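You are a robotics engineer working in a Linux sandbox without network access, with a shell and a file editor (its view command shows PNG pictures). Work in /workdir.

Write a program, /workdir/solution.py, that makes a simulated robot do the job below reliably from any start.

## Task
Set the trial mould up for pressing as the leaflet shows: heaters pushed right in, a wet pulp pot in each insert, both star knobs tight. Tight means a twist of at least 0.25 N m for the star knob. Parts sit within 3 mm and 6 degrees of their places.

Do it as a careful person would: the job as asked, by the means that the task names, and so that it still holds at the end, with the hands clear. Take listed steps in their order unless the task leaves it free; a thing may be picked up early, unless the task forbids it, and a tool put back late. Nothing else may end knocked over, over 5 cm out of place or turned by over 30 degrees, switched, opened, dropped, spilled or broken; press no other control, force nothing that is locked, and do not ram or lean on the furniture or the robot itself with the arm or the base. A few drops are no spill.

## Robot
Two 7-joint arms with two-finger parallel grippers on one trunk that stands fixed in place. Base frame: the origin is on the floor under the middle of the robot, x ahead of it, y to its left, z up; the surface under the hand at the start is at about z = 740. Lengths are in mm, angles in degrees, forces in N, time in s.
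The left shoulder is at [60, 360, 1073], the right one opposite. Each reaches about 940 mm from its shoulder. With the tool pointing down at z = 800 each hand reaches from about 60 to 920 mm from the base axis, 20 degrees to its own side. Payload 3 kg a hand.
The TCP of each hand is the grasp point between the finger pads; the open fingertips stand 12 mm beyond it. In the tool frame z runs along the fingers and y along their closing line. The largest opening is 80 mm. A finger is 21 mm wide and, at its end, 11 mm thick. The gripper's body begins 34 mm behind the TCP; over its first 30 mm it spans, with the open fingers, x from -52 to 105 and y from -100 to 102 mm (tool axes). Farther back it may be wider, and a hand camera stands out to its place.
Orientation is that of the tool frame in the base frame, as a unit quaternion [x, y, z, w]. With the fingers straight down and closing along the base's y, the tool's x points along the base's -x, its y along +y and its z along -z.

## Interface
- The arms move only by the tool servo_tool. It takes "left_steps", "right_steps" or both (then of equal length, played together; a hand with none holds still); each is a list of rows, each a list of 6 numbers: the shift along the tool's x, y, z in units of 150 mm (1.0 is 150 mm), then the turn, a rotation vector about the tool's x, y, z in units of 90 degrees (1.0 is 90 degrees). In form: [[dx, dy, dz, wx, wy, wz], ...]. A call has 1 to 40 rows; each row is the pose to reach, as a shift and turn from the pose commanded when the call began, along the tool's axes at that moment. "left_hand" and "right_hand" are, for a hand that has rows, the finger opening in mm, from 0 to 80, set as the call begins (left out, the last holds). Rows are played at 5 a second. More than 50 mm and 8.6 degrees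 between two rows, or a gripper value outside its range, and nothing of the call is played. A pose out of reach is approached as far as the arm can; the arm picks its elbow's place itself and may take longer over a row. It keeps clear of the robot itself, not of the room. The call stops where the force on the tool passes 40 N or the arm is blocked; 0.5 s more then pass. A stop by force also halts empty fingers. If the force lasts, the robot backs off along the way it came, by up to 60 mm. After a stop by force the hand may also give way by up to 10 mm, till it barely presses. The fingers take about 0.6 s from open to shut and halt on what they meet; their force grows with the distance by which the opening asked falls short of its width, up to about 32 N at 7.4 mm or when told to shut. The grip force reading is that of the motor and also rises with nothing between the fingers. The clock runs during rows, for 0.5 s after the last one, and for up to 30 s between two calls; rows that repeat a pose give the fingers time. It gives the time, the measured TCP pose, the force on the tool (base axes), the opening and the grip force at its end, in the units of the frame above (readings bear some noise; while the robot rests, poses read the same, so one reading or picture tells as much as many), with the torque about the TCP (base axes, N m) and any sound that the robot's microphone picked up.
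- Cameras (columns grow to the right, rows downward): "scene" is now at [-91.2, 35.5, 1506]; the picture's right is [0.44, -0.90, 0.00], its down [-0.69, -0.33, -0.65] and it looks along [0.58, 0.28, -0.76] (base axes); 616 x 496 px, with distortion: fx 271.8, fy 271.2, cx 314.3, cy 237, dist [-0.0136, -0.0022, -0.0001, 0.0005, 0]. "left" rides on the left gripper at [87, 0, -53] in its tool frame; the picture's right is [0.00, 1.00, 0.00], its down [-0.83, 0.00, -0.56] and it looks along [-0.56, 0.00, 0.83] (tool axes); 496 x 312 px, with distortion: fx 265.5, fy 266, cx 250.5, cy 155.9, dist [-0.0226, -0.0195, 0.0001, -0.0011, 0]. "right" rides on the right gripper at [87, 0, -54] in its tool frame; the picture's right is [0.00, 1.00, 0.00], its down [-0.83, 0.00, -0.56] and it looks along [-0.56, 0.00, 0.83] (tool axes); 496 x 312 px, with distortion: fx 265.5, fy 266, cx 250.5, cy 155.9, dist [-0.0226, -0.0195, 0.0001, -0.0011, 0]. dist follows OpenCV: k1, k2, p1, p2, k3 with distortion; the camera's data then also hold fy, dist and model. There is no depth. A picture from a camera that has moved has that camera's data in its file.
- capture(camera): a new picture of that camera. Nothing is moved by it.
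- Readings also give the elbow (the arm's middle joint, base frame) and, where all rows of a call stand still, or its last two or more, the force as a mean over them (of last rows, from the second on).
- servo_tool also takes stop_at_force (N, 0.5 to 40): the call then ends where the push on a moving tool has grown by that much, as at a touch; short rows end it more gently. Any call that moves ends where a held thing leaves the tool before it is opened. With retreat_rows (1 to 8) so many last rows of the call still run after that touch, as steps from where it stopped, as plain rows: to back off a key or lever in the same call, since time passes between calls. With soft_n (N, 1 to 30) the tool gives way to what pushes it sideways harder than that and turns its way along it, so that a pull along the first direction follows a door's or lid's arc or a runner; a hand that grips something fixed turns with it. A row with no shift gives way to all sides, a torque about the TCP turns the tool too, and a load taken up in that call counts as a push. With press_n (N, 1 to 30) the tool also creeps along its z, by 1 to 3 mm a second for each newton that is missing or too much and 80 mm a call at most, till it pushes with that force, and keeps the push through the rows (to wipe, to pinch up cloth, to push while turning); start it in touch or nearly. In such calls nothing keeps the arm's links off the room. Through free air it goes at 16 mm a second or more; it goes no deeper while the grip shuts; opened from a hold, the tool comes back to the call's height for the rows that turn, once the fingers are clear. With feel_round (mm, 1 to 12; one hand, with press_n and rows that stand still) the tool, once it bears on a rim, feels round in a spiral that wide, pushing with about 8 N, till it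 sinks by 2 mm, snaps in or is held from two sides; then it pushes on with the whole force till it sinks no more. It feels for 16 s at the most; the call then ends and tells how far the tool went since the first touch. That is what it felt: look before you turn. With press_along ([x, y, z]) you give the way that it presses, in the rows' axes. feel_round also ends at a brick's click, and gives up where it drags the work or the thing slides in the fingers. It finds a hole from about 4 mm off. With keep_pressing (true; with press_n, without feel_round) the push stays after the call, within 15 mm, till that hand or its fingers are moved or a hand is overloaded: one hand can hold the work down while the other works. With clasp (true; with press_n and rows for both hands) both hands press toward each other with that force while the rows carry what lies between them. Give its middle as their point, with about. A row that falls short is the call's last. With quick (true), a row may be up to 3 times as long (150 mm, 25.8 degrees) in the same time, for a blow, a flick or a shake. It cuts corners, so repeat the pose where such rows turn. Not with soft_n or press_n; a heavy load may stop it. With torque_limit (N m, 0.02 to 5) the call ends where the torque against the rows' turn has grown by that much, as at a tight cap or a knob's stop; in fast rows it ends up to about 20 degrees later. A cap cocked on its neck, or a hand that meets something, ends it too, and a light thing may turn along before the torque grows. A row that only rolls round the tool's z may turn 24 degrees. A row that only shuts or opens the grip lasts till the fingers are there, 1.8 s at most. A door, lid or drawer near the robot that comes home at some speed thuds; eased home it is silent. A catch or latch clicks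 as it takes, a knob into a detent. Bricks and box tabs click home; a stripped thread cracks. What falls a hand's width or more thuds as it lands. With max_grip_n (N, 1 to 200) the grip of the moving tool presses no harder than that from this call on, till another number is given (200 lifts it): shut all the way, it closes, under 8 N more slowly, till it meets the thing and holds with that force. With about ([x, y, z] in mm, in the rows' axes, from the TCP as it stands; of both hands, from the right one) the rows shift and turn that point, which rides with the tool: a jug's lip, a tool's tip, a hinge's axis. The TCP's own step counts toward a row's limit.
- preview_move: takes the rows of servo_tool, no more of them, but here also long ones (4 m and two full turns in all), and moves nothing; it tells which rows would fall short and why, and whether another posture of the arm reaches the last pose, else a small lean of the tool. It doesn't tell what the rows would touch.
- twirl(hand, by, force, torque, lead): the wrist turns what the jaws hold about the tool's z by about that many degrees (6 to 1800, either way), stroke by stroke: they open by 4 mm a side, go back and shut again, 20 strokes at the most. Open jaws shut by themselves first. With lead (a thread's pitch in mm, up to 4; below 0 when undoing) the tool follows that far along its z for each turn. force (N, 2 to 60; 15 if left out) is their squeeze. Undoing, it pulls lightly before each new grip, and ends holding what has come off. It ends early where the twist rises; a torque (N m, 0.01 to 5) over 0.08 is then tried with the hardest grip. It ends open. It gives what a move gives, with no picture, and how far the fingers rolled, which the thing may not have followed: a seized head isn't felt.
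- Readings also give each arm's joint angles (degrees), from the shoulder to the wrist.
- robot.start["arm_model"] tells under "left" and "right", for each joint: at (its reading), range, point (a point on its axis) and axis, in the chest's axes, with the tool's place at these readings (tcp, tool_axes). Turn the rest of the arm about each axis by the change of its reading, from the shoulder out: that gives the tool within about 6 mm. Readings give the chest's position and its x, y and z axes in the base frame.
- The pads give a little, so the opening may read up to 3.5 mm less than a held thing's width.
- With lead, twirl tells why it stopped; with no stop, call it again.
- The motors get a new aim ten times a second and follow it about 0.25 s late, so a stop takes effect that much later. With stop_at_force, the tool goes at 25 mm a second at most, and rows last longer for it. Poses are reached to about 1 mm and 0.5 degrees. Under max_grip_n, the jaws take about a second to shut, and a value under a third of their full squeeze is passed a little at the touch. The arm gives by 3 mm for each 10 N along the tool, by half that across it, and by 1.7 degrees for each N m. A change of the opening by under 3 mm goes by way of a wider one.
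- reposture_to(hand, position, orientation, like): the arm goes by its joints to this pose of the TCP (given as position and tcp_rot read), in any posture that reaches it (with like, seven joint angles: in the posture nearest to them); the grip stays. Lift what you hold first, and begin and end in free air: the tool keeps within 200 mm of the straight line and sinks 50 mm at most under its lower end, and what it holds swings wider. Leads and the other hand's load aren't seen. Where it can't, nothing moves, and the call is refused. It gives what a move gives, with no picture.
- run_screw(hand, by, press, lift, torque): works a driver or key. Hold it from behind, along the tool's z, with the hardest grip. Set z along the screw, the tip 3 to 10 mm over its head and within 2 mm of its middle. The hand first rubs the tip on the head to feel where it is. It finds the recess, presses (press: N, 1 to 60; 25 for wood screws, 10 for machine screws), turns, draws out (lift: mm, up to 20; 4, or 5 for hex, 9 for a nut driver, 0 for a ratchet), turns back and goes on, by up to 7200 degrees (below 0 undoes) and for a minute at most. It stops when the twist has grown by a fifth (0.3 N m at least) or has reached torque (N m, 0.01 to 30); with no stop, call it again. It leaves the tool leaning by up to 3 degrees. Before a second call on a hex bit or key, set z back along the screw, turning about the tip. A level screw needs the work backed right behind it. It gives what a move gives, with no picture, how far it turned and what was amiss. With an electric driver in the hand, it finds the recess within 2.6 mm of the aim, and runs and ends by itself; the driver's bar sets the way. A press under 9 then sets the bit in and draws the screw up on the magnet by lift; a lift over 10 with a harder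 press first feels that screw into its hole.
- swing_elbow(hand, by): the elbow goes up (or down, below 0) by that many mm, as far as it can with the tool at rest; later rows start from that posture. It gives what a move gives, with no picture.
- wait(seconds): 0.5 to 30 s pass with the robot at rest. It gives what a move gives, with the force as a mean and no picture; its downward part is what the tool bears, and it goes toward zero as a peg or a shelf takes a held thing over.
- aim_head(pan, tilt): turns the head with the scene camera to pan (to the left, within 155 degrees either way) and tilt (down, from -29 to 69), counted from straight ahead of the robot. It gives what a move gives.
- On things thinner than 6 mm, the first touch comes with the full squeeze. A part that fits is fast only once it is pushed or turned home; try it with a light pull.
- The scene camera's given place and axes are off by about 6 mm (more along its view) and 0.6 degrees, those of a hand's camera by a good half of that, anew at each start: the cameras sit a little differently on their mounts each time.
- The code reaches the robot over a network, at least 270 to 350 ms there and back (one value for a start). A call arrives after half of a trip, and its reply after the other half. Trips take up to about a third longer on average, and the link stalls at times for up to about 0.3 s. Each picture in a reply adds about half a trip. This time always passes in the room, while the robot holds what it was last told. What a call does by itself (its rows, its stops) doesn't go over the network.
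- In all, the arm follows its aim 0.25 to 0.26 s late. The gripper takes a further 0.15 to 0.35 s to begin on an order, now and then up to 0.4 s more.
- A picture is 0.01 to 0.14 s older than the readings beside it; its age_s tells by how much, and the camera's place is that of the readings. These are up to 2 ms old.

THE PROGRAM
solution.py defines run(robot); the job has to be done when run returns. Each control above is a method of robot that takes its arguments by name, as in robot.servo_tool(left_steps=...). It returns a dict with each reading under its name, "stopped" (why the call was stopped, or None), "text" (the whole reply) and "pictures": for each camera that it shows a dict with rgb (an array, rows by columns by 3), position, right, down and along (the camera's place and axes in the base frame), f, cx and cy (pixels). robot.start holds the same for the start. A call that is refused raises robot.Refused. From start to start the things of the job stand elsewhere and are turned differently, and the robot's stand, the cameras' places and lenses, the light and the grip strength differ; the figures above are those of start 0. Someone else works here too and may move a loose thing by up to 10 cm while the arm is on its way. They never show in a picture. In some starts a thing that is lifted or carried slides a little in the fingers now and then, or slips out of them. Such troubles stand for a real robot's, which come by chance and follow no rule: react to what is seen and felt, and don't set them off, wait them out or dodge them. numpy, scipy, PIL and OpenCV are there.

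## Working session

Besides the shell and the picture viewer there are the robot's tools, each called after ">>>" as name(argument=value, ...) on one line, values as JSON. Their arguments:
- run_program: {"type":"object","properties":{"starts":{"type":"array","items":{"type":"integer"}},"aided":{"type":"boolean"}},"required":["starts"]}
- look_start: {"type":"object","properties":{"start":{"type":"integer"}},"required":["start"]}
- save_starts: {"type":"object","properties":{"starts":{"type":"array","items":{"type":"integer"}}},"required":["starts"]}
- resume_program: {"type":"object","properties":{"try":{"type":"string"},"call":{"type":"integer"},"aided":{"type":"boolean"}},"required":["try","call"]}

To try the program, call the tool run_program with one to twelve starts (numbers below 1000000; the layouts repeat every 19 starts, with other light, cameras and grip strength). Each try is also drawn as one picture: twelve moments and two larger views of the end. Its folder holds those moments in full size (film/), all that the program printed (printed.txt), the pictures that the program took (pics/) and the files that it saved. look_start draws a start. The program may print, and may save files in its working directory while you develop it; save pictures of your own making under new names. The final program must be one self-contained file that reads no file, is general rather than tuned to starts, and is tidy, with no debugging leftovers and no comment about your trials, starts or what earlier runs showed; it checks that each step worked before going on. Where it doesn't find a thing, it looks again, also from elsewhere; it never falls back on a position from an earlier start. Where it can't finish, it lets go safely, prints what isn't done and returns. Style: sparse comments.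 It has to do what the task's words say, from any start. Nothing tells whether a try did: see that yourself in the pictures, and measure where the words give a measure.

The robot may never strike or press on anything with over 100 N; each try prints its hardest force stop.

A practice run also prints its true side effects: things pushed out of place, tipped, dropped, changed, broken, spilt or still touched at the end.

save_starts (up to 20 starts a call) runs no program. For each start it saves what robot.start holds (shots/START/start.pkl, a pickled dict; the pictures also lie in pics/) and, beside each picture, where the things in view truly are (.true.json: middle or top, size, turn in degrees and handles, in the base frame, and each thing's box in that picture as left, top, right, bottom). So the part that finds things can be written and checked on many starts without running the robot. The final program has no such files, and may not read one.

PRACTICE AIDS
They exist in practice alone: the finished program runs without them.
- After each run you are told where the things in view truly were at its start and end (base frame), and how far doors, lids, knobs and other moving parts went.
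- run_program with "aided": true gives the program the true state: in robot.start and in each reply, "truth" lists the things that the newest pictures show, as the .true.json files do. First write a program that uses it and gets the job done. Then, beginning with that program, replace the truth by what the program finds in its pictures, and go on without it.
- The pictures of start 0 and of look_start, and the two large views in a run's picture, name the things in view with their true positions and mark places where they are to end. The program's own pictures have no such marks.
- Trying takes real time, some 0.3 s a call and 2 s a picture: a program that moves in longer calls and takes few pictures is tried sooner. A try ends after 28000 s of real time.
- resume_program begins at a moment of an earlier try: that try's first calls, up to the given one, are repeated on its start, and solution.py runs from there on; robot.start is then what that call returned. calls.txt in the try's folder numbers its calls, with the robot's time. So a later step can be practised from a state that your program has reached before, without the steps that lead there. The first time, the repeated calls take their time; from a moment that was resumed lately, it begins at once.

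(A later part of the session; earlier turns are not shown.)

>>> run_program(starts=[1007,1010,1011,1013,1014,1015,1017,1018,1019,1021,1022,1025])

```text
start 1007: the program ran to its end; ended at 1464 s after 449 calls; force stops 0; side effects: none; picture: runs/060_start1007/film.png
truly, at the start (base frame, mm): cartridge heater middle [463.0, 113.0, 764.0], turned -87.0 degrees; cavity insert middle [333.0, 572.0, 760.0], turned 122.0 degrees; wet pulp pot middle [496.0, 511.0, 756.0], turned 90.0 degrees; cartridge heater middle [466.0, 55.0, 764.0], turned -87.0 degrees; cavity insert middle [416.0, 480.0, 760.0], turned -67.0 degrees; wet pulp pot middle [544.0, 593.0, 756.0], turned -65.0 degrees; cartridge heater middle [469.0, -3.0, 764.0], turned -87.0 degrees; cavity insert middle [381.0, 657.0, 760.0], turned -101.0 degrees; wet pulp pot middle [494.0, 688.0, 756.0], turned -79.0 degrees; heat sensor middle [548.0, 98.0, 759.0], turned 91.0 degrees; punch plate middle [697.0, 592.0, 760.0], turned -90.0 degrees; stop sleeve middle [603.0, 135.0, 758.0], turned -39.0 degrees; stop sleeve middle [359.0, 182.0, 758.0], turned -174.0 degrees; star knob middle [748.0, -55.0, 749.0], turned 158.0 degrees; star knob middle [571.0, -83.0, 749.0], turned 114.0 degrees; mould base middle [555.0, 300.0, 794.0], turned -90.0 degrees
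truly, at the end (base frame, mm): cartridge heater middle [527.0, 364.0, 764.0], turned -90.0 degrees; cavity insert middle [555.0, 364.0, 800.0], turned 123.0 degrees; wet pulp pot middle [555.0, 235.0, 810.0], turned 89.0 degrees; cartridge heater middle [527.0, 300.0, 764.0], turned -90.0 degrees; cavity insert middle [555.0, 300.0, 800.0], turned -127.0 degrees; wet pulp pot middle [554.0, 363.0, 810.0], turned -125.0 degrees; cartridge heater middle [527.0, 236.0, 764.0], turned 180.0 degrees; cavity insert middle [555.0, 236.0, 800.0], turned -101.0 degrees; wet pulp pot middle [555.0, 300.0, 810.0], turned -79.0 degrees; heat sensor middle [515.0, 268.0, 800.0], turned -59.0 degrees; punch plate middle [555.0, 300.0, 818.0], turned -90.0 degrees; stop sleeve middle [554.0, 410.0, 810.0], turned 91.0 degrees; stop sleeve middle [555.0, 190.0, 810.0], turned -174.0 degrees; star knob middle [555.0, 410.0, 846.0], turned -16.0 degrees; star knob middle [555.0, 190.0, 846.0], turned 112.0 degrees; white plate rest middle [620.0, 600.0, 758.0], turned -90.0 degrees
Setback: the heater slipped from the fingers.
Setback: the punch plate slipped from the fingers.
The mould is set up for pressing.

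start 1010: the program ran to its end; ended at 1047 s after 301 calls; force stops 0; side effects: none; picture: runs/060_start1010/film.png
truly, at the start (base frame, mm): cartridge heater middle [483.0, -67.0, 764.0], turned -78.0 degrees; cavity insert middle [481.0, 272.0, 760.0], turned -104.0 degrees; wet pulp pot middle [582.0, 384.0, 756.0], turned -113.0 degrees; cartridge heater middle [495.0, -124.0, 764.0], turned -78.0 degrees; cavity insert middle [446.0, 394.0, 760.0], turned -72.0 degrees; wet pulp pot middle [559.0, 462.0, 756.0], turned -91.0 degrees; cartridge heater middle [507.0, -180.0, 764.0], turned -78.0 degrees; cavity insert middle [421.0, 474.0, 760.0], turned -80.0 degrees; wet pulp pot middle [547.0, 538.0, 756.0], turned -68.0 degrees; heat sensor middle [743.0, -175.0, 759.0], turned 164.0 degrees; punch plate middle [640.0, 647.0, 760.0], turned -10.0 degrees; stop sleeve middle [519.0, 13.0, 758.0], turned -99.0 degrees; stop sleeve middle [393.0, -63.0, 758.0], turned -131.0 degrees; star knob middle [625.0, -294.0, 749.0], turned -106.0 degrees; star knob middle [671.0, -103.0, 749.0], turned -169.0 degrees; white sensor block middle [495.0, -260.0, 749.0], turned -90.0 degrees
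truly, at the end (base frame, mm): cartridge heater middle [577.0, 150.0, 764.0], turned -90.0 degrees; cavity insert middle [605.0, 214.0, 800.0], turned -64.0 degrees; wet pulp pot middle [605.0, 85.0, 810.0], turned -102.0 degrees; cartridge heater middle [577.0, 86.0, 764.0], turned -90.0 degrees; cavity insert middle [605.0, 150.0, 800.0], turned -72.0 degrees; wet pulp pot middle [604.0, 150.0, 810.0], turned -94.0 degrees; cartridge heater middle [577.0, 214.0, 764.0], turned -90.0 degrees; cavity insert middle [605.0, 86.0, 800.0], turned -79.0 degrees; wet pulp pot middle [605.0, 214.0, 810.0], turned -68.0 degrees; heat sensor middle [566.0, 119.0, 800.0], turned -175.0 degrees; punch plate middle [605.0, 150.0, 818.0], turned -90.0 degrees; stop sleeve middle [605.0, 260.0, 810.0], turned 134.0 degrees; stop sleeve middle [605.0, 40.0, 810.0], turned 179.0 degrees; star knob middle [605.0, 40.0, 846.0], turned -99.0 degrees; star knob middle [605.0, 260.0, 846.0], turned 153.0 degrees; white sensor block middle [495.0, -260.0, 749.0], turned -90.0 degrees
The mould is set up for pressing.

start 1011: the program ran to its end; ended at 1209 s after 339 calls; force stops 0; side effects: none; picture: runs/060_start1011/film.png
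truly, at the start (base frame, mm): cartridge heater middle [334.0, -52.0, 764.0], turned -91.0 degrees; cavity insert middle [377.0, 169.0, 760.0], turned -6.0 degrees; wet pulp pot middle [455.0, 282.0, 756.0], turned 93.0 degrees; cartridge heater middle [333.0, -110.0, 764.0], turned -91.0 degrees; cavity insert middle [347.0, 388.0, 760.0], turned 98.0 degrees; wet pulp pot middle [421.0, 483.0, 756.0], turned -14.0 degrees; cartridge heater middle [332.0, -168.0, 764.0], turned -91.0 degrees; cavity insert middle [301.0, 504.0, 760.0], turned 98.0 degrees; wet pulp pot middle [416.0, 564.0, 756.0], turned 102.0 degrees; heat sensor middle [311.0, -315.0, 759.0], turned 165.0 degrees; punch plate middle [634.0, 348.0, 760.0], turned 95.0 degrees; stop sleeve middle [545.0, -125.0, 758.0], turned 19.0 degrees; stop sleeve middle [627.0, 60.0, 758.0], turned -86.0 degrees; star knob middle [482.0, -271.0, 749.0], turned 137.0 degrees; star knob middle [654.0, -217.0, 749.0], turned -7.0 degrees; mould base middle [505.0, 100.0, 794.0], turned -90.0 degrees
truly, at the end (base frame, mm): cartridge heater middle [477.0, 164.0, 764.0], turned -90.0 degrees; cavity insert middle [505.0, 37.0, 800.0], turned 39.0 degrees; wet pulp pot middle [505.0, 99.0, 810.0], turned 82.0 degrees; cartridge heater middle [477.0, 100.0, 764.0], turned -90.0 degrees; cavity insert middle [505.0, 164.0, 800.0], turned 99.0 degrees; wet pulp pot middle [505.0, 164.0, 810.0], turned -14.0 degrees; cartridge heater middle [477.0, 36.0, 764.0], turned -90.0 degrees; cavity insert middle [505.0, 100.0, 800.0], turned 123.0 degrees; wet pulp pot middle [506.0, 36.0, 810.0], turned 102.0 degrees; heat sensor middle [466.0, 68.0, 800.0], turned 165.0 degrees; punch plate middle [505.0, 100.0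, 818.0], turned 90.0 degrees; stop sleeve middle [505.0, -10.0, 810.0], turned 18.0 degrees; stop sleeve middle [505.0, 211.0, 810.0], turned -176.0 degrees; star knob middle [505.0, -10.0, 846.0], turned 150.0 degrees; star knob middle [505.0, 210.0, 846.0], turned 10.0 degrees; white sensor block middle [395.0, -310.0, 749.0], turned -90.0 degrees
The mould is set up for pressing.

start 1013: the program ran to its end; ended at 1100 s after 304 calls; force stops 0; side effects: none; picture: runs/060_start1013/film.png
truly, at the start (base frame, mm): cartridge heater middle [444.0, 146.0, 764.0], turned -76.0 degrees; cavity insert middle [419.0, 540.0, 760.0], turned -98.0 degrees; wet pulp pot middle [496.0, 412.0, 756.0], turned 144.0 degrees; cartridge heater middle [457.0, 89.0, 764.0], turned -76.0 degrees; cavity insert middle [478.0, 690.0, 760.0], turned 175.0 degrees; wet pulp pot middle [578.0, 707.0, 756.0], turned 32.0 degrees; cartridge heater middle [471.0, 33.0, 764.0], turned -76.0 degrees; cavity insert middle [425.0, 789.0, 760.0], turned -55.0 degrees; wet pulp pot middle [612.0, 794.0, 756.0], turned 64.0 degrees; heat sensor middle [758.0, -111.0, 759.0], turned -64.0 degrees; punch plate middle [721.0, 687.0, 767.0], turned -86.0 degrees; stop sleeve middle [788.0, 339.0, 758.0], turned 169.0 degrees; stop sleeve middle [472.0, -159.0, 758.0], turned -33.0 degrees; star knob middle [644.0, -19.0, 749.0], turned 81.0 degrees; star knob middle [748.0, 42.0, 749.0], turned 50.0 degrees; mould base middle [605.0, 350.0, 794.0], turned -90.0 degrees
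truly, at the end (base frame, mm): cartridge heater middle [577.0, 350.0, 764.0], turned -90.0 degrees; cavity insert middle [605.0, 286.0, 800.0], turned -99.0 degrees; wet pulp pot middle [605.0, 413.0, 810.0], turned -126.0 degrees; cartridge heater middle [577.0, 286.0, 764.0], turned -90.0 degrees; cavity insert middle [605.0, 350.0, 800.0], turned 175.0 degrees; wet pulp pot middle [605.0, 285.0, 810.0], turned 32.0 degrees; cartridge heater middle [577.0, 414.0, 764.0], turned -90.0 degrees; cavity insert middle [605.0, 414.0, 800.0], turned -56.0 degrees; wet pulp pot middle [605.0, 350.0, 810.0], turned 64.0 degrees; heat sensor middle [566.0, 318.0, 800.0], turned -24.0 degrees; punch plate middle [605.0, 350.0, 818.0], turned -90.0 degrees; stop sleeve middle [605.0, 460.0, 810.0], turned 78.0 degrees; stop sleeve middle [605.0, 240.0, 810.0], turned -33.0 degrees; star knob middle [605.0, 240.0, 846.0], turned 102.0 degrees; star knob middle [605.0, 460.0, 846.0], turned 62.0 degrees; white plate rest middle [721.0, 687.0, 758.0], turned -86.0 degrees
The mould is set up for pressing.

start 1014: the program ran to its end; ended at 1235 s after 369 calls; force stops 0; side effects: none; picture: runs/060_start1014/film.png
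truly, at the start (base frame, mm): cartridge heater middle [416.0, -25.0, 764.0], turned -94.0 degrees; cavity insert middle [366.0, 368.0, 760.0], turned -52.0 degrees; wet pulp pot middle [482.0, 402.0, 756.0], turned -38.0 degrees; cartridge heater middle [412.0, -83.0, 764.0], turned -94.0 degrees; cavity insert middle [317.0, 496.0, 760.0], turned 169.0 degrees; wet pulp pot middle [484.0, 518.0, 756.0], turned -130.0 degrees; cartridge heater middle [408.0, -141.0, 764.0], turned -94.0 degrees; wet pulp pot middle [455.0, 651.0, 756.0], turned 34.0 degrees; heat sensor middle [518.0, -148.0, 759.0], turned -56.0 degrees; punch plate middle [648.0, 469.0, 760.0], turned -90.0 degrees; stop sleeve middle [354.0, 213.0, 758.0], turned 177.0 degrees; stop sleeve middle [318.0, 49.0, 758.0], turned 36.0 degrees; star knob middle [464.0, -240.0, 749.0], turned 122.0 degrees; star knob middle [574.0, -266.0, 749.0], turned -178.0 degrees; mould leaflet middle [810.0, 206.0, 873.0], turned -88.0 degrees; mould base middle [505.0, 200.0, 794.0], turned -90.0 degrees
truly, at the end (base frame, mm): cartridge heater middle [477.0, 200.0, 764.0], turned -90.0 degrees; cavity insert middle [505.0, 201.0, 800.0], turned -62.0 degrees; wet pulp pot middle [505.0, 136.0, 810.0], turned -42.0 degrees; cartridge heater middle [477.0, 136.0, 764.0], turned -90.0 degrees; cavity insert middle [505.0, 264.0, 800.0], turned 128.0 degrees; wet pulp pot middle [505.0, 200.0, 810.0], turned -170.0 degrees; cartridge heater middle [477.0, 264.0, 764.0], turned -90.0 degrees; cavity insert middle [505.0, 135.0, 800.0], turned 111.0 degrees; wet pulp pot middle [505.0, 264.0, 810.0], turned -31.0 degrees; heat sensor middle [466.0, 168.0, 800.0], turned -56.0 degrees; punch plate middle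 [505.0, 200.0, 818.0], turned -90.0 degrees; stop sleeve middle [505.0, 310.0, 810.0], turned -93.0 degrees; stop sleeve middle [505.0, 90.0, 810.0], turned 37.0 degrees; star knob middle [505.0, 310.0, 846.0], turned 111.0 degrees; star knob middle [505.0, 90.0, 846.0], turned -167.0 degrees; white plate rest middle [570.0, 500.0, 758.0], turned -90.0 degrees
Setback: the pot slipped from the fingers.
The mould is set up for pressing.

start 1015: the program ran to its end; ended at 1445 s after 426 calls; force stops 0; side effects: none; picture: runs/060_start1015/film.png
truly, at the start (base frame, mm): cartridge heater middle [395.0, -107.0, 764.0], turned -89.0 degrees; cavity insert middle [354.0, 228.0, 760.0], turned 20.0 degrees; wet pulp pot middle [486.0, 284.0, 756.0], turned 177.0 degrees; cartridge heater middle [396.0, -165.0, 764.0], turned -89.0 degrees; cavity insert middle [323.0, 374.0, 760.0], turned 86.0 degrees; wet pulp pot middle [396.0, 370.0, 756.0], turned -96.0 degrees; cartridge heater middle [397.0, -223.0, 764.0], turned -89.0 degrees; cavity insert middle [392.0, 568.0, 760.0], turned -122.0 degrees; wet pulp pot middle [393.0, 453.0, 756.0], turned -107.0 degrees; heat sensor middle [482.0, -229.0, 759.0], turned -40.0 degrees; punch plate middle [614.0, 397.0, 763.0], turned -70.0 degrees; stop sleeve middle [543.0, -73.0, 758.0], turned -59.0 degrees; stop sleeve middle [360.0, 118.0, 758.0], turned -41.0 degrees; star knob middle [533.0, -320.0, 749.0], turned -107.0 degrees; star knob middle [620.0, -208.0, 749.0], turned 94.0 degrees; mould base middle [505.0, 100.0, 794.0], turned -90.0 degrees
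truly, at the end (base frame, mm): cartridge heater middle [477.0, 164.0, 764.0], turned -90.0 degrees; cavity insert middle [505.0, 100.0, 800.0], turned 171.0 degrees; wet pulp pot middle [505.0, 164.0, 810.0], turned -149.0 degrees; cartridge heater middle [477.0, 100.0, 764.0], turned -90.0 degrees; cavity insert middle [505.0, 164.0, 800.0], turned 97.0 degrees; wet pulp pot middle [505.0, 100.0, 810.0], turned -98.0 degrees; cartridge heater middle [477.0, 36.0, 764.0], turned -90.0 degrees; cavity insert middle [505.0, 36.0, 800.0], turned -124.0 degrees; wet pulp pot middle [505.0, 36.0, 810.0], turned -106.0 degrees; heat sensor middle [466.0, 68.0, 800.0], turned -110.0 degrees; punch plate middle [505.0, 100.0, 818.0], turned -90.0 degrees; stop sleeve middle [505.0, 210.0, 810.0], turned -89.0 degrees; stop sleeve middle [505.0, -10.0, 810.0], turned -79.0 degrees; star knob middle [505.0, -10.0, 846.0], turned -91.0 degrees; star knob middle [505.0, 210.0, 846.0], turned 153.0 degrees; white sensor block middle [395.0, -310.0, 749.0], turned -90.0 degrees
Setback: the insert doesn't go home.
Setback: the pot slipped from the fingers.
The mould is set up for pressing.

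start 1017: the program ran to its end; ended at 1713 s after 527 calls; force stops 0; side effects: none; picture: runs/060_start1017/film.png
truly, at the start (base frame, mm): cartridge heater middle [552.0, 24.0, 764.0], turned -97.0 degrees; cavity insert middle [468.0, 440.0, 760.0], turned 98.0 degrees; wet pulp pot middle [608.0, 485.0, 756.0], turned -79.0 degrees; cartridge heater middle [545.0, -33.0, 764.0], turned -97.0 degrees; cavity insert middle [424.0, 544.0, 760.0], turned -50.0 degrees; wet pulp pot middle [575.0, 572.0, 756.0], turned 178.0 degrees; cartridge heater middle [538.0, -91.0, 764.0], turned -97.0 degrees; cavity insert middle [451.0, 687.0, 760.0], turned -158.0 degrees; wet pulp pot middle [539.0, 671.0, 756.0], turned 57.0 degrees; heat sensor middle [493.0, 127.0, 759.0], turned -41.0 degrees; punch plate middle [749.0, 576.0, 763.0], turned -5.0 degrees; stop sleeve middle [709.0, -178.0, 758.0], turned -174.0 degrees; stop sleeve middle [694.0, 109.0, 758.0], turned -159.0 degrees; star knob middle [576.0, -165.0, 749.0], turned 124.0 degrees; star knob middle [650.0, -57.0, 749.0], turned -9.0 degrees; mould base middle [605.0, 250.0, 794.0], turned -90.0 degrees
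truly, at the end (base frame, mm): cartridge heater middle [577.0, 186.0, 764.0], turned -90.0 degrees; cavity insert middle [605.0, 186.0, 800.0], turned 98.0 degrees; wet pulp pot middle [605.0, 185.0, 810.0], turned -49.0 degrees; cartridge heater middle [577.0, 314.0, 764.0], turned -90.0 degrees; cavity insert middle [605.0, 250.0, 800.0], turned -49.0 degrees; wet pulp pot middle [605.0, 314.0, 810.0], turned -137.0 degrees; cartridge heater middle [577.0, 250.0, 764.0], turned -90.0 degrees; cavity insert middle [605.0, 314.0, 800.0], turned -175.0 degrees; wet pulp pot middle [605.0, 250.0, 810.0], turned 58.0 degrees; heat sensor middle [566.0, 218.0, 800.0], turned -131.0 degrees; punch plate middle [605.0, 250.0, 818.0], turned -90.0 degrees; stop sleeve middle [605.0, 140.0, 810.0], turned -173.0 degrees; stop sleeve middle [604.0, 360.0, 810.0], turned -136.0 degrees; star knob middle [605.0, 140.0, 846.0], turned 134.0 degrees; star knob middle [605.0, 360.0, 846.0], turned -50.0 degrees; white plate rest middle [690.0, 590.0, 758.0], turned -86.0 degrees
Setback: the sleeve slipped from the fingers.
Setback: the sleeve slipped from the fingers.
Setback: the punch plate doesn't go home.
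Setback: the star knob slipped from the fingers.
The mould is set up for pressing.

start 1018: the program ran to its end; ended at 1882 s after 555 calls; force stops 0; side effects: none; picture: runs/060_start1018/film.png
truly, at the start (base frame, mm): cartridge heater middle [585.0, -98.0, 764.0], turned -101.0 degrees; cavity insert middle [450.0, 201.0, 760.0], turned 24.0 degrees; wet pulp pot middle [515.0, 346.0, 756.0], turned -29.0 degrees; cartridge heater middle [573.0, -155.0, 764.0], turned -101.0 degrees; cavity insert middle [462.0, 444.0, 760.0], turned 39.0 degrees; wet pulp pot middle [560.0, 448.0, 756.0], turned 60.0 degrees; cartridge heater middle [562.0, -212.0, 764.0], turned -101.0 degrees; cavity insert middle [433.0, 595.0, 760.0], turned 72.0 degrees; wet pulp pot middle [554.0, 581.0, 756.0], turned -168.0 degrees; heat sensor middle [702.0, -73.0, 759.0], turned -55.0 degrees; punch plate middle [705.0, 376.0, 767.0], turned -102.0 degrees; stop sleeve middle [731.0, -136.0, 758.0], turned -40.0 degrees; stop sleeve middle [787.0, -21.0, 758.0], turned -74.0 degrees; star knob middle [734.0, -371.0, 749.0], turned -84.0 degrees; star knob middle [571.0, -308.0, 749.0], turned 101.0 degrees; white sensor block middle [495.0, -310.0, 749.0], turned -90.0 degrees
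truly, at the end (base frame, mm): cartridge heater middle [577.0, 36.0, 764.0], turned -90.0 degrees; cavity insert middle [605.0, 100.0, 800.0], turned 25.0 degrees; cartridge heater middle [577.0, 100.0, 764.0], turned -90.0 degrees; cavity insert middle [605.0, 165.0, 800.0], turned 39.0 degrees; cartridge heater middle [577.0, 164.0, 764.0], turned -90.0 degrees; cavity insert middle [605.0, 36.0, 800.0], turned 74.0 degrees; heat sensor middle [566.0, 68.0, 800.0], turned -64.0 degrees; punch plate middle [605.0, 100.0, 818.0], turned -90.0 degrees; stop sleeve middle [605.0, -10.0, 810.0], turned -42.0 degrees; stop sleeve middle [605.0, 210.0, 810.0], turned 104.0 degrees; star knob middle [605.0, -10.0, 846.0], turned -68.0 degrees; star knob middle [605.0, 210.0, 847.0], turned -168.0 degrees; white sensor block middle [495.0, -310.0, 749.0], turned -90.0 degrees
Setback: the star knob slipped from the fingers.
Setback: the star knob doesn't meet its post.
Setback: the star knob doesn't meet its post.
Setback: the star knob doesn't meet its post.
Setback: the star knob doesn't meet its post.
Setback: the star knob doesn't get tight.
Stopped, as the star knob doesn't get tight. Not fitted: star knob.

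start 1019: the program ran to its end; ended at 1617 s after 484 calls; force stops 1, the hardest at 40 N; side effects: none; picture: runs/060_start1019/film.png
truly, at the start (base frame, mm): cartridge heater middle [457.0, 25.0, 764.0], turned -86.0 degrees; cavity insert middle [402.0, 384.0, 760.0], turned 66.0 degrees; wet pulp pot middle [480.0, 469.0, 756.0], turned 99.0 degrees; cartridge heater middle [461.0, -33.0, 764.0], turned -86.0 degrees; cavity insert middle [377.0, 497.0, 760.0], turned -82.0 degrees; wet pulp pot middle [476.0, 558.0, 756.0], turned 61.0 degrees; cartridge heater middle [466.0, -91.0, 764.0], turned -86.0 degrees; cavity insert middle [366.0, 663.0, 760.0], turned -80.0 degrees; wet pulp pot middle [508.0, 640.0, 756.0], turned -101.0 degrees; heat sensor middle [441.0, 112.0, 759.0], turned -31.0 degrees; punch plate middle [687.0, 422.0, 760.0], turned 79.0 degrees; stop sleeve middle [653.0, 154.0, 758.0], turned 81.0 degrees; stop sleeve middle [575.0, -31.0, 758.0], turned -35.0 degrees; star knob middle [549.0, -162.0, 749.0], turned 9.0 degrees; star knob middle [779.0, -86.0, 749.0], turned 135.0 degrees; mould base middle [555.0, 250.0, 794.0], turned -90.0 degrees
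truly, at the end (base frame, mm): cartridge heater middle [527.0, 314.0, 764.0], turned -90.0 degrees; cavity insert middle [555.0, 314.0, 800.0], turned -124.0 degrees; wet pulp pot middle [555.0, 186.0, 810.0], turned 100.0 degrees; cartridge heater middle [527.0, 250.0, 764.0], turned -90.0 degrees; cavity insert middle [555.0, 250.0, 800.0], turned -89.0 degrees; wet pulp pot middle [555.0, 250.0, 810.0], turned 65.0 degrees; cartridge heater middle [527.0, 186.0, 764.0], turned -90.0 degrees; cavity insert middle [555.0, 186.0, 800.0], turned -79.0 degrees; wet pulp pot middle [555.0, 314.0, 810.0], turned -101.0 degrees; heat sensor middle [516.0, 218.0, 800.0], turned -111.0 degrees; punch plate middle [555.0, 250.0, 818.0], turned 90.0 degrees; stop sleeve middle [555.0, 360.0, 810.0], turned 169.0 degrees; stop sleeve middle [555.0, 141.0, 810.0], turned -36.0 degrees; star knob middle [555.0, 140.0, 846.0], turned 8.0 degrees; star knob middle [555.0, 360.0, 846.0], turned -94.0 degrees; white plate rest middle [619.0, 550.0, 758.0], turned -90.0 degrees
Setback: the insert isn't seen in its seat.
Setback: the insert isn't seen in its seat.
The mould is set up for pressing.

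start 1021: the program ran to its end; ended at 1894 s after 620 calls; force stops 0; side effects: none; picture: runs/060_start1021/film.png
truly, at the start (base frame, mm): cartridge heater middle [383.0, -120.0, 764.0], turned -99.0 degrees; cavity insert middle [380.0, 323.0, 760.0], turned -76.0 degrees; wet pulp pot middle [353.0, 207.0, 756.0], turned -94.0 degrees; cartridge heater middle [374.0, -177.0, 764.0], turned -99.0 degrees; cavity insert middle [325.0, 413.0, 760.0], turned -56.0 degrees; wet pulp pot middle [422.0, 396.0, 756.0], turned -93.0 degrees; cartridge heater middle [365.0, -234.0, 764.0], turned -99.0 degrees; cavity insert middle [347.0, 590.0, 760.0], turned -94.0 degrees; wet pulp pot middle [463.0, 557.0, 756.0], turned 6.0 degrees; heat sensor middle [691.0, -183.0, 759.0], turned -20.0 degrees; punch plate middle [626.0, 475.0, 763.0], turned -123.0 degrees; stop sleeve middle [542.0, -114.0, 758.0], turned 56.0 degrees; stop sleeve middle [521.0, -249.0, 758.0], turned -147.0 degrees; star knob middle [395.0, -391.0, 749.0], turned 7.0 degrees; star knob middle [752.0, -325.0, 749.0], turned -35.0 degrees; white sensor block middle [395.0, -310.0, 749.0], turned -90.0 degrees
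truly, at the end (base frame, mm): cartridge heater middle [477.0, 164.0, 764.0], turned -90.0 degrees; cavity insert middle [505.0, 36.0, 800.0], turned -83.0 degrees; wet pulp pot middle [505.0, 36.0, 810.0], turned -99.0 degrees; cartridge heater middle [477.0, 100.0, 764.0], turned -90.0 degrees; cavity insert middle [505.0, 164.0, 800.0], turned -56.0 degrees; wet pulp pot middle [505.0, 164.0, 810.0], turned -93.0 degrees; cartridge heater middle [477.0, 36.0, 764.0], turned -90.0 degrees; cavity insert middle [505.0, 100.0, 800.0], turned -99.0 degrees; wet pulp pot middle [505.0, 100.0, 810.0], turned 6.0 degrees; heat sensor middle [466.0, 68.0, 800.0], turned -11.0 degrees; punch plate middle [505.0, 100.0, 818.0], turned -90.0 degrees; stop sleeve middle [505.0, 210.0, 810.0], turned 40.0 degrees; stop sleeve middle [505.0, -9.0, 810.0], turned -148.0 degrees; star knob middle [505.0, 210.0, 846.0], turned 19.0 degrees; star knob middle [505.0, -10.0, 846.0], turned -23.0 degrees; white sensor block middle [395.0, -310.0, 749.0], turned -90.0 degrees
Setback: the pot slipped from the fingers.
Setback: the heater doesn't find its bore.
Setback: the insert slipped from the fingers.
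Setback: the sleeve slipped from the fingers.
Setback: the punch plate slipped from the fingers.
The mould is set up for pressing.

start 1022: the program ran to its end; ended at 1313 s after 405 calls; force stops 0; side effects: none; picture: runs/060_start1022/film.png
truly, at the start (base frame, mm): cartridge heater middle [362.0, -31.0, 764.0], turned -82.0 degrees; cavity insert middle [387.0, 268.0, 760.0], turned -56.0 degrees; wet pulp pot middle [489.0, 377.0, 756.0], turned 51.0 degrees; cartridge heater middle [369.0, -89.0, 764.0], turned -82.0 degrees; cavity insert middle [372.0, 380.0, 760.0], turned -144.0 degrees; wet pulp pot middle [421.0, 472.0, 756.0], turned 160.0 degrees; cartridge heater middle [377.0, -146.0, 764.0], turned -82.0 degrees; cavity insert middle [511.0, 646.0, 760.0], turned 128.0 degrees; wet pulp pot middle [417.0, 585.0, 756.0], turned 10.0 degrees; heat sensor middle [660.0, 5.0, 759.0], turned 6.0 degrees; punch plate middle [642.0, 447.0, 758.0], turned -105.0 degrees; stop sleeve middle [709.0, -184.0, 758.0], turned -125.0 degrees; stop sleeve middle [580.0, -56.0, 758.0], turned -150.0 degrees; star knob middle [485.0, -220.0, 749.0], turned 162.0 degrees; star knob middle [551.0, -241.0, 749.0], turned 121.0 degrees; white sensor block middle [395.0, -260.0, 749.0], turned -90.0 degrees
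truly, at the end (base frame, mm): cartridge heater middle [477.0, 150.0, 764.0], turned -90.0 degrees; cavity insert middle [505.0, 215.0, 800.0], turned -7.0 degrees; wet pulp pot middle [504.0, 214.0, 810.0], turned 1.0 degrees; cartridge heater middle [477.0, 86.0, 764.0], turned -90.0 degrees; cavity insert middle [505.0, 150.0, 800.0], turned -144.0 degrees; wet pulp pot middle [505.0, 85.0, 810.0], turned 160.0 degrees; cartridge heater middle [477.0, 214.0, 764.0], turned -90.0 degrees; cavity insert middle [505.0, 86.0, 800.0], turned 127.0 degrees; wet pulp pot middle [505.0, 149.0, 810.0], turned 10.0 degrees; heat sensor middle [466.0, 118.0, 800.0], turned 106.0 degrees; punch plate middle [505.0, 150.0, 818.0], turned 90.0 degrees; stop sleeve middle [505.0, 261.0, 810.0], turned -125.0 degrees; stop sleeve middle [505.0, 40.0, 810.0], turned -130.0 degrees; star knob middle [505.0, 40.0, 846.0], turned 141.0 degrees; star knob middle [505.0, 260.0, 846.0], turned 131.0 degrees; white sensor block middle [395.0, -260.0, 749.0], turned -90.0 degrees
Setback: the star knob slipped from the fingers.
Setback: the star knob slipped from the fingers.
The mould is set up for pressing.

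start 1025: the program ran to its end; ended at 1221 s after 322 calls; force stops 0; side effects: none; picture: runs/060_start1025/film.png
truly, at the start (base frame, mm): cartridge heater middle [495.0, 45.0, 764.0], turned -68.0 degrees; cavity insert middle [411.0, 434.0, 760.0], turned -1.0 degrees; wet pulp pot middle [510.0, 429.0, 756.0], turned -120.0 degrees; cartridge heater middle [516.0, -9.0, 764.0], turned -68.0 degrees; cavity insert middle [398.0, 513.0, 760.0], turned -28.0 degrees; wet pulp pot middle [501.0, 549.0, 756.0], turned -99.0 degrees; cartridge heater middle [538.0, -63.0, 764.0], turned -68.0 degrees; cavity insert middle [383.0, 669.0, 760.0], turned 38.0 degrees; wet pulp pot middle [506.0, 689.0, 756.0], turned -164.0 degrees; heat sensor middle [456.0, 131.0, 759.0], turned -162.0 degrees; punch plate middle [685.0, 612.0, 765.0], turned 43.0 degrees; stop sleeve middle [670.0, 227.0, 758.0], turned 4.0 degrees; stop sleeve middle [655.0, -118.0, 758.0], turned -177.0 degrees; star knob middle [521.0, -164.0, 749.0], turned 146.0 degrees; star knob middle [715.0, -193.0, 749.0], turned -29.0 degrees; mould base middle [555.0, 250.0, 794.0], turned -90.0 degrees
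truly, at the end (base frame, mm): cartridge heater middle [527.0, 314.0, 764.0], turned -90.0 degrees; cavity insert middle [554.0, 314.0, 800.0], turned 13.0 degrees; wet pulp pot middle [555.0, 186.0, 810.0], turned -130.0 degrees; cartridge heater middle [527.0, 250.0, 764.0], turned -90.0 degrees; cavity insert middle [555.0, 186.0, 800.0], turned -28.0 degrees; wet pulp pot middle [555.0, 250.0, 810.0], turned -98.0 degrees; cartridge heater middle [527.0, 186.0, 764.0], turned -90.0 degrees; cavity insert middle [555.0, 250.0, 800.0], turned 38.0 degrees; wet pulp pot middle [554.0, 314.0, 810.0], turned -165.0 degrees; heat sensor middle [516.0, 218.0, 800.0], turned 108.0 degrees; punch plate middle [555.0, 250.0, 818.0], turned 90.0 degrees; stop sleeve middle [555.0, 360.0, 810.0], turned 94.0 degrees; stop sleeve middle [555.0, 140.0, 810.0], turned -177.0 degrees; star knob middle [555.0, 360.0, 846.0], turned 106.0 degrees; star knob middle [555.0, 140.0, 846.0], turned -23.0 degrees; white plate rest middle [661.0, 577.0, 758.0], turned -101.0 degrees
The mould is set up for pressing.
```

```bash
cd /workdir; ls runs/060_start1018 runs/060_start1018/pics | head -20; ls runs/060_start1018/pics | grep -c png; awk '$2>900' runs/060_start1018/calls.txt | awk '{printf "%s:%s:%s ", $1,$2,substr($4,1,4)} END{print ""}'; ls runs/060_start1018/pics | grep png | tail -100 | tr '\n' ' '
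```

```text
runs/060_start1018:
calls.txt
film
film.png
pics
printed.txt
solution.py

runs/060_start1018/pics:
000_left.json
000_left.png
000_right.json
000_right.png
000_scene.json
000_scene.png
005_left.json
005_left.png
006_right.json
006_right.png
008_left.json
146
295:905.6:serv 296:905.9:capt 297:909.1:serv 298:911.7:serv 299:913.7:serv 300:921.0:serv 301:922.4:serv 302:924.1:repo 303:925.2:repo 304:929.0:serv 305:930.1:repo 306:933.6:serv 307:933.9:capt 308:934.4:capt 309:936.8:serv 310:937.2:capt 311:937.7:capt 312:940.2:serv 313:940.5:capt 314:941.0:capt 315:944.4:serv 316:944.8:capt 317:945.3:capt 318:947.8:serv 319:948.2:capt 320:948.7:capt 321:951.2:serv 322:951.5:capt 323:952.1:capt 324:956.7:repo 325:962.9:serv 326:969.0:serv 327:969.3:capt 328:971.6:repo 329:973.3:serv 330:973.6:capt 331:975.8:serv 332:976.1:capt 333:982.6:serv 334:983.0:capt 335:985.0:serv 336:987.7:serv 337:989.8:serv 338:997.1:serv 339:997.4:capt 340:999.1:serv 341:1002.1:serv 342:1003.6:serv 343:1006.9:serv 344:1010.9:serv 345:1012.7:serv 346:1014.4:serv 347:1015.4:repo 348:1019.7:serv 349:1021.4:repo 350:1023.1:repo 351:1027.1:serv 352:1027.5:capt 353:1028.0:capt 354:1030.5:serv 355:1030.8:capt 356:1031.4:capt 357:1033.8:serv 358:1034.2:capt 359:1034.7:capt 360:1038.2:serv 361:1038.5:capt 362:1039.0:capt 363:1041.5:serv 364:1041.9:capt 365:1042.4:capt 366:1044.9:serv 367:1045.3:capt 368:1045.8:capt 369:1051.2:repo 370:1056.0:serv 371:1060.8:serv 372:1061.2:capt 373:1063.4:repo 374:1065.1:serv 375:1065.4:capt 376:1067.5:serv 377:1067.8:capt 378:1071.1:serv 379:1071.4:capt 380:1077.7:serv 381:1078.1:capt 382:1082.9:serv 383:1085.5:serv 384:1087.6:serv 385:1092.1:serv 386:1096.2:serv 387:1098.0:serv 388:1099.7:serv 389:1101.5:repo 390:1103.8:serv 391:1104.1:capt 392:1106.3:serv 393:1109.0:serv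 394:1111.0:serv 395:1114.7:serv 396:1115.0:capt 397:1116.7:serv 398:1119.8:serv 399:1121.3:serv 400:1126.6:serv 401:1130.5:serv 402:1132.3:serv 403:1134.0:serv 404:1135.0:repo 405:1141.0:serv 406:1142.7:serv 407:1143.8:repo 408:1145.4:repo 409:1149.0:serv 410:1149.4:capt 411:1149.9:capt 412:1152.3:serv 413:1152.7:capt 414:1153.2:capt 415:1155.7:serv 416:1156.1:capt 417:1156.6:capt 418:1160.0:serv 419:1160.4:capt 420:1161.0:capt 421:1163.4:serv 422:1163.8:capt 423:1164.3:capt 424:1166.7:serv 425:1167.1:capt 426:1167.6:capt 427:1172.8:repo 428:1178.5:serv 429:1184.4:serv 430:1184.8:capt 431:1186.7:serv 432:1187.0:capt 433:1189.2:serv 434:1189.5:capt 435:1196.8:serv 436:1197.1:capt 437:1201.0:serv 438:1203.6:serv 439:1205.7:serv 440:1210.2:serv 441:1210.6:capt 442:1212.3:serv 443:1215.3:serv 444:1216.8:serv 445:1220.7:serv 446:1224.5:serv 447:1226.3:serv 448:1228.0:serv 449:1229.0:repo 450:1233.7:serv 451:1234.8:repo 452:1236.5:repo 453:1239.9:serv 454:1240.2:capt 455:1240.8:capt 456:1243.3:serv 457:1243.6:capt 458:1244.2:capt 459:1246.6:serv 460:1247.0:capt 461:1247.5:capt 462:1250.9:serv 463:1251.3:capt 464:1251.8:capt 465:1254.3:serv 466:1254.7:capt 467:1255.2:capt 468:1257.7:serv 469:1258.0:capt 470:1258.5:capt 471:1264.0:repo 472:1270.1:serv 473:1276.6:serv 474:1277.0:capt 475:1278.9:repo 476:1280.6:serv 477:1281.0:capt 478:1283.1:serv 479:1283.5:capt 480:1287.1:serv 481:1287.5:capt 482:1289.6:serv 483:1292.3:serv 484:1294.3:serv 485:1297.4:serv 486:1297.8:capt 487:1299.5:serv 488:1302.6:serv 489:1304.0:serv 490:1307.7:serv 491:1311.7:serv 492:1313.5:serv 493:1315.2:serv 494:1316.2:repo 495:1320.8:serv 496:1322.6:repo 497:1324.3:repo 498:1328.4:serv 499:1328.8:capt 500:1329.3:capt 501:1331.8:serv 502:1332.1:capt 503:1332.7:capt 504:1335.1:serv 505:1335.5:capt 506:1336.0:capt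 507:1339.5:serv 508:1339.8:capt 509:1340.4:capt 510:1342.8:serv 511:1343.2:capt 512:1343.8:capt 513:1346.2:serv 514:1346.5:capt 515:1347.1:capt 516:1352.7:repo 517:1357.7:serv 518:1362.4:serv 519:1362.8:capt 520:1365.1:repo 521:1366.7:serv 522:1367.1:capt 523:1369.3:serv 524:1369.6:capt 525:1373.5:serv 526:1373.8:capt 527:1376.2:serv 528:1378.8:serv 529:1380.8:serv 530:1384.1:serv 531:1384.4:capt 532:1386.1:serv 533:1389.5:serv 534:1396.0:serv 535:1397.9:serv 536:1398.9:repo 537:1400.6:serv 538:1402.9:serv 539:1470.4:twir 540:1471.4:serv 541:1538.7:twir 542:1539.8:serv 543:1607.2:twir 544:1608.2:serv 545:1673.3:twir 546:1674.4:serv 547:1740.4:twir 548:1741.5:serv 549:1806.6:twir 550:1807.6:serv 551:1872.9:twir 552:1873.9:serv 553:1875.3:serv 554:1877.0:repo 555:1882.1:serv 
248_right.png 255_right.png 262_right.png 265_right.png 279_left.png 286_left.png 293_left.png 295_left.png 311_left.png 316_right.png 321_right.png 341_right.png 343_right.png 354_left.png 355_right.png 357_left.png 358_right.png 360_left.png 361_right.png 364_left.png 365_right.png 367_left.png 368_right.png 370_left.png 371_right.png 375_left.png 378_left.png 380_left.png 382_left.png 388_left.png 401_left.png 402_right.png 404_left.png 405_right.png 407_left.png 408_right.png 410_left.png 411_right.png 413_left.png 414_right.png 416_left.png 417_right.png 422_left.png 425_left.png 427_left.png 429_left.png 431_left.png 441_left.png 447_left.png 461_left.png 462_right.png 464_left.png 465_right.png 467_left.png 468_right.png 470_left.png 471_right.png 473_left.png 474_right.png 476_left.png 477_right.png 482_left.png 484_left.png 486_left.png 488_left.png 493_left.png 507_left.png 508_right.png 510_left.png 511_right.png 513_left.png 514_right.png 516_left.png 517_right.png 519_left.png 520_right.png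 522_left.png 523_right.png 527_left.png 530_left.png 532_left.png 534_left.png 539_left.png 553_left.png 554_right.png 556_left.png 557_right.png 559_left.png 560_right.png 562_left.png 563_right.png 565_left.png 566_right.png 568_left.png 569_right.png 573_left.png 576_left.png 579_left.png 581_left.png 586_left.png 
```

View /workdir/runs/060_start1018/film.png

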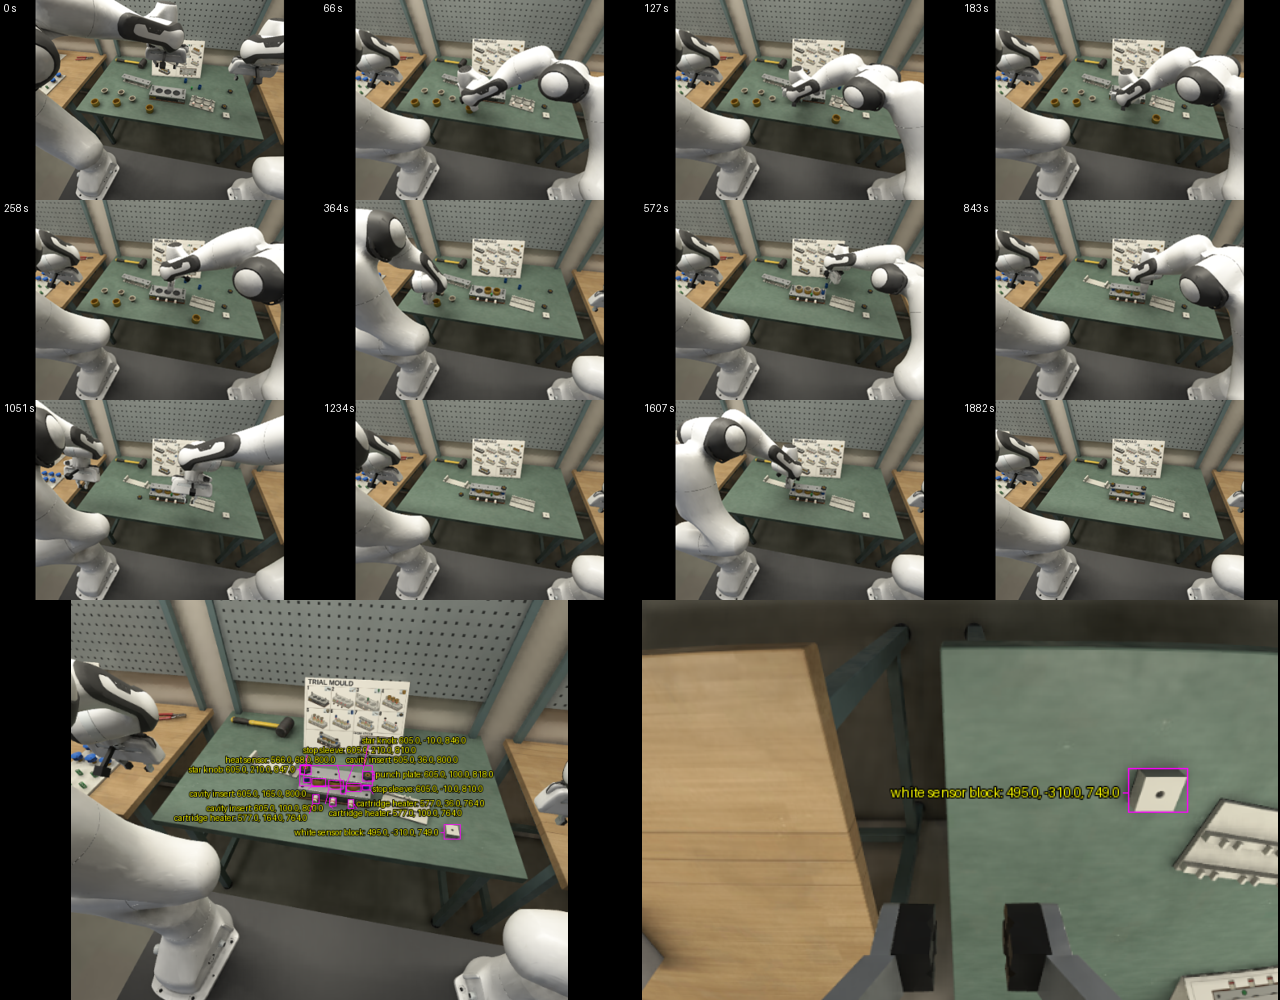

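```bash
cd /workdir && cmp solution.py old/final_060.py && echo same && wc -l src/*.py solution.py && ls runs/060_start1018/pics | tail -60 && cat runs/060_start1018/printed.txt
```

```text
same
    88 src/a_core.py
   222 src/b_view.py
    56 src/c_calib.py
   461 src/d_find.py
   230 src/e_bench.py
   302 src/f_arm.py
   563 src/g_job.py
  1900 solution.py
  3822 total
513_left.json
513_left.png
514_right.json
514_right.png
516_left.json
516_left.png
517_right.json
517_right.png
519_left.json
519_left.png
520_right.json
520_right.png
522_left.json
522_left.png
523_right.json
523_right.png
527_left.json
527_left.png
530_left.json
530_left.png
532_left.json
532_left.png
534_left.json
534_left.png
539_left.json
539_left.png
553_left.json
553_left.png
554_right.json
554_right.png
556_left.json
556_left.png
557_right.json
557_right.png
559_left.json
559_left.png
560_right.json
560_right.png
562_left.json
562_left.png
563_right.json
563_right.png
565_left.json
565_left.png
566_right.json
566_right.png
568_left.json
568_left.png
569_right.json
569_right.png
573_left.json
573_left.png
576_left.json
576_left.png
579_left.json
579_left.png
581_left.json
581_left.png
586_left.json
586_left.png
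Setback: the star knob slipped from the fingers.
Setback: the star knob doesn't meet its post.
Setback: the star knob doesn't meet its post.
Setback: the star knob doesn't meet its post.
Setback: the star knob doesn't meet its post.
Setback: the star knob doesn't get tight.
Stopped, as the star knob doesn't get tight. Not fitted: star knob.
```

```bash
cd /workdir && ls runs/060_start1018/pics | grep png | awk -F_ '$1>=340' | tr '\n' ' '; echo; sed -n 340,600p runs/060_start1018/calls.txt | cut -c1-160 | head -120
```

```text
341_right.png 343_right.png 354_left.png 355_right.png 357_left.png 358_right.png 360_left.png 361_right.png 364_left.png 365_right.png 367_left.png 368_right.png 370_left.png 371_right.png 375_left.png 378_left.png 380_left.png 382_left.png 388_left.png 401_left.png 402_right.png 404_left.png 405_right.png 407_left.png 408_right.png 410_left.png 411_right.png 413_left.png 414_right.png 416_left.png 417_right.png 422_left.png 425_left.png 427_left.png 429_left.png 431_left.png 441_left.png 447_left.png 461_left.png 462_right.png 464_left.png 465_right.png 467_left.png 468_right.png 470_left.png 471_right.png 473_left.png 474_right.png 476_left.png 477_right.png 482_left.png 484_left.png 486_left.png 488_left.png 493_left.png 507_left.png 508_right.png 510_left.png 511_right.png 513_left.png 514_right.png 516_left.png 517_right.png 519_left.png 520_right.png 522_left.png 523_right.png 527_left.png 530_left.png 532_left.png 534_left.png 539_left.png 553_left.png 554_right.png 556_left.png 557_right.png 559_left.png 560_right.png 562_left.png 563_right.png 565_left.png 566_right.png 568_left.png 569_right.png 573_left.png 576_left.png 579_left.png 581_left.png 586_left.png 
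340 999.1 s servo_tool
341 1002.1 s servo_tool
342 1003.6 s servo_tool
343 1006.9 s servo_tool
344 1010.9 s servo_tool
345 1012.7 s servo_tool
346 1014.4 s servo_tool
347 1015.4 s reposture_to
348 1019.7 s servo_tool
349 1021.4 s reposture_to
350 1023.1 s reposture_to
351 1027.1 s servo_tool
352 1027.5 s capture
353 1028.0 s capture
354 1030.5 s servo_tool
355 1030.8 s capture
356 1031.4 s capture
357 1033.8 s servo_tool
358 1034.2 s capture
359 1034.7 s capture
360 1038.2 s servo_tool
361 1038.5 s capture
362 1039.0 s capture
363 1041.5 s servo_tool
364 1041.9 s capture
365 1042.4 s capture
366 1044.9 s servo_tool
367 1045.3 s capture
368 1045.8 s capture
369 1051.2 s reposture_to
370 1056.0 s servo_tool
371 1060.8 s servo_tool
372 1061.2 s capture
373 1063.4 s reposture_to
374 1065.1 s servo_tool
375 1065.4 s capture
376 1067.5 s servo_tool
377 1067.8 s capture
378 1071.1 s servo_tool
379 1071.4 s capture
380 1077.7 s servo_tool
381 1078.1 s capture
382 1082.9 s servo_tool
383 1085.5 s servo_tool
384 1087.6 s servo_tool
385 1092.1 s servo_tool
386 1096.2 s servo_tool
387 1098.0 s servo_tool
388 1099.7 s servo_tool
389 1101.5 s reposture_to
390 1103.8 s servo_tool
391 1104.1 s capture
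392 1106.3 s servo_tool
393 1109.0 s servo_tool
394 1111.0 s servo_tool
395 1114.7 s servo_tool
396 1115.0 s capture
397 1116.7 s servo_tool
398 1119.8 s servo_tool
399 1121.3 s servo_tool
400 1126.6 s servo_tool
401 1130.5 s servo_tool
402 1132.3 s servo_tool
403 1134.0 s servo_tool
404 1135.0 s reposture_to
405 1141.0 s servo_tool
406 1142.7 s servo_tool
407 1143.8 s reposture_to
408 1145.4 s reposture_to
409 1149.0 s servo_tool
410 1149.4 s capture
411 1149.9 s capture
412 1152.3 s servo_tool
413 1152.7 s capture
414 1153.2 s capture
415 1155.7 s servo_tool
416 1156.1 s capture
417 1156.6 s capture
418 1160.0 s servo_tool
419 1160.4 s capture
420 1161.0 s capture
421 1163.4 s servo_tool
422 1163.8 s capture
423 1164.3 s capture
424 1166.7 s servo_tool
425 1167.1 s capture
426 1167.6 s capture
427 1172.8 s reposture_to
428 1178.5 s servo_tool
429 1184.4 s servo_tool
430 1184.8 s capture
431 1186.7 s servo_tool
432 1187.0 s capture
433 1189.2 s servo_tool
434 1189.5 s capture
435 1196.8 s servo_tool
436 1197.1 s capture
437 1201.0 s servo_tool
438 1203.6 s servo_tool
439 1205.7 s servo_tool
440 1210.2 s servo_tool
441 1210.6 s capture
442 1212.3 s servo_tool
443 1215.3 s servo_tool
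444 1216.8 s servo_tool
445 1220.7 s servo_tool
446 1224.5 s servo_tool
447 1226.3 s servo_tool
448 1228.0 s servo_tool
449 1229.0 s reposture_to
450 1233.7 s servo_tool
451 1234.8 s reposture_to
452 1236.5 s reposture_to
453 1239.9 s servo_tool
454 1240.2 s capture
455 1240.8 s capture
456 1243.3 s servo_tool
457 1243.6 s capture
458 1244.2 s capture
459 1246.6 s servo_tool
```

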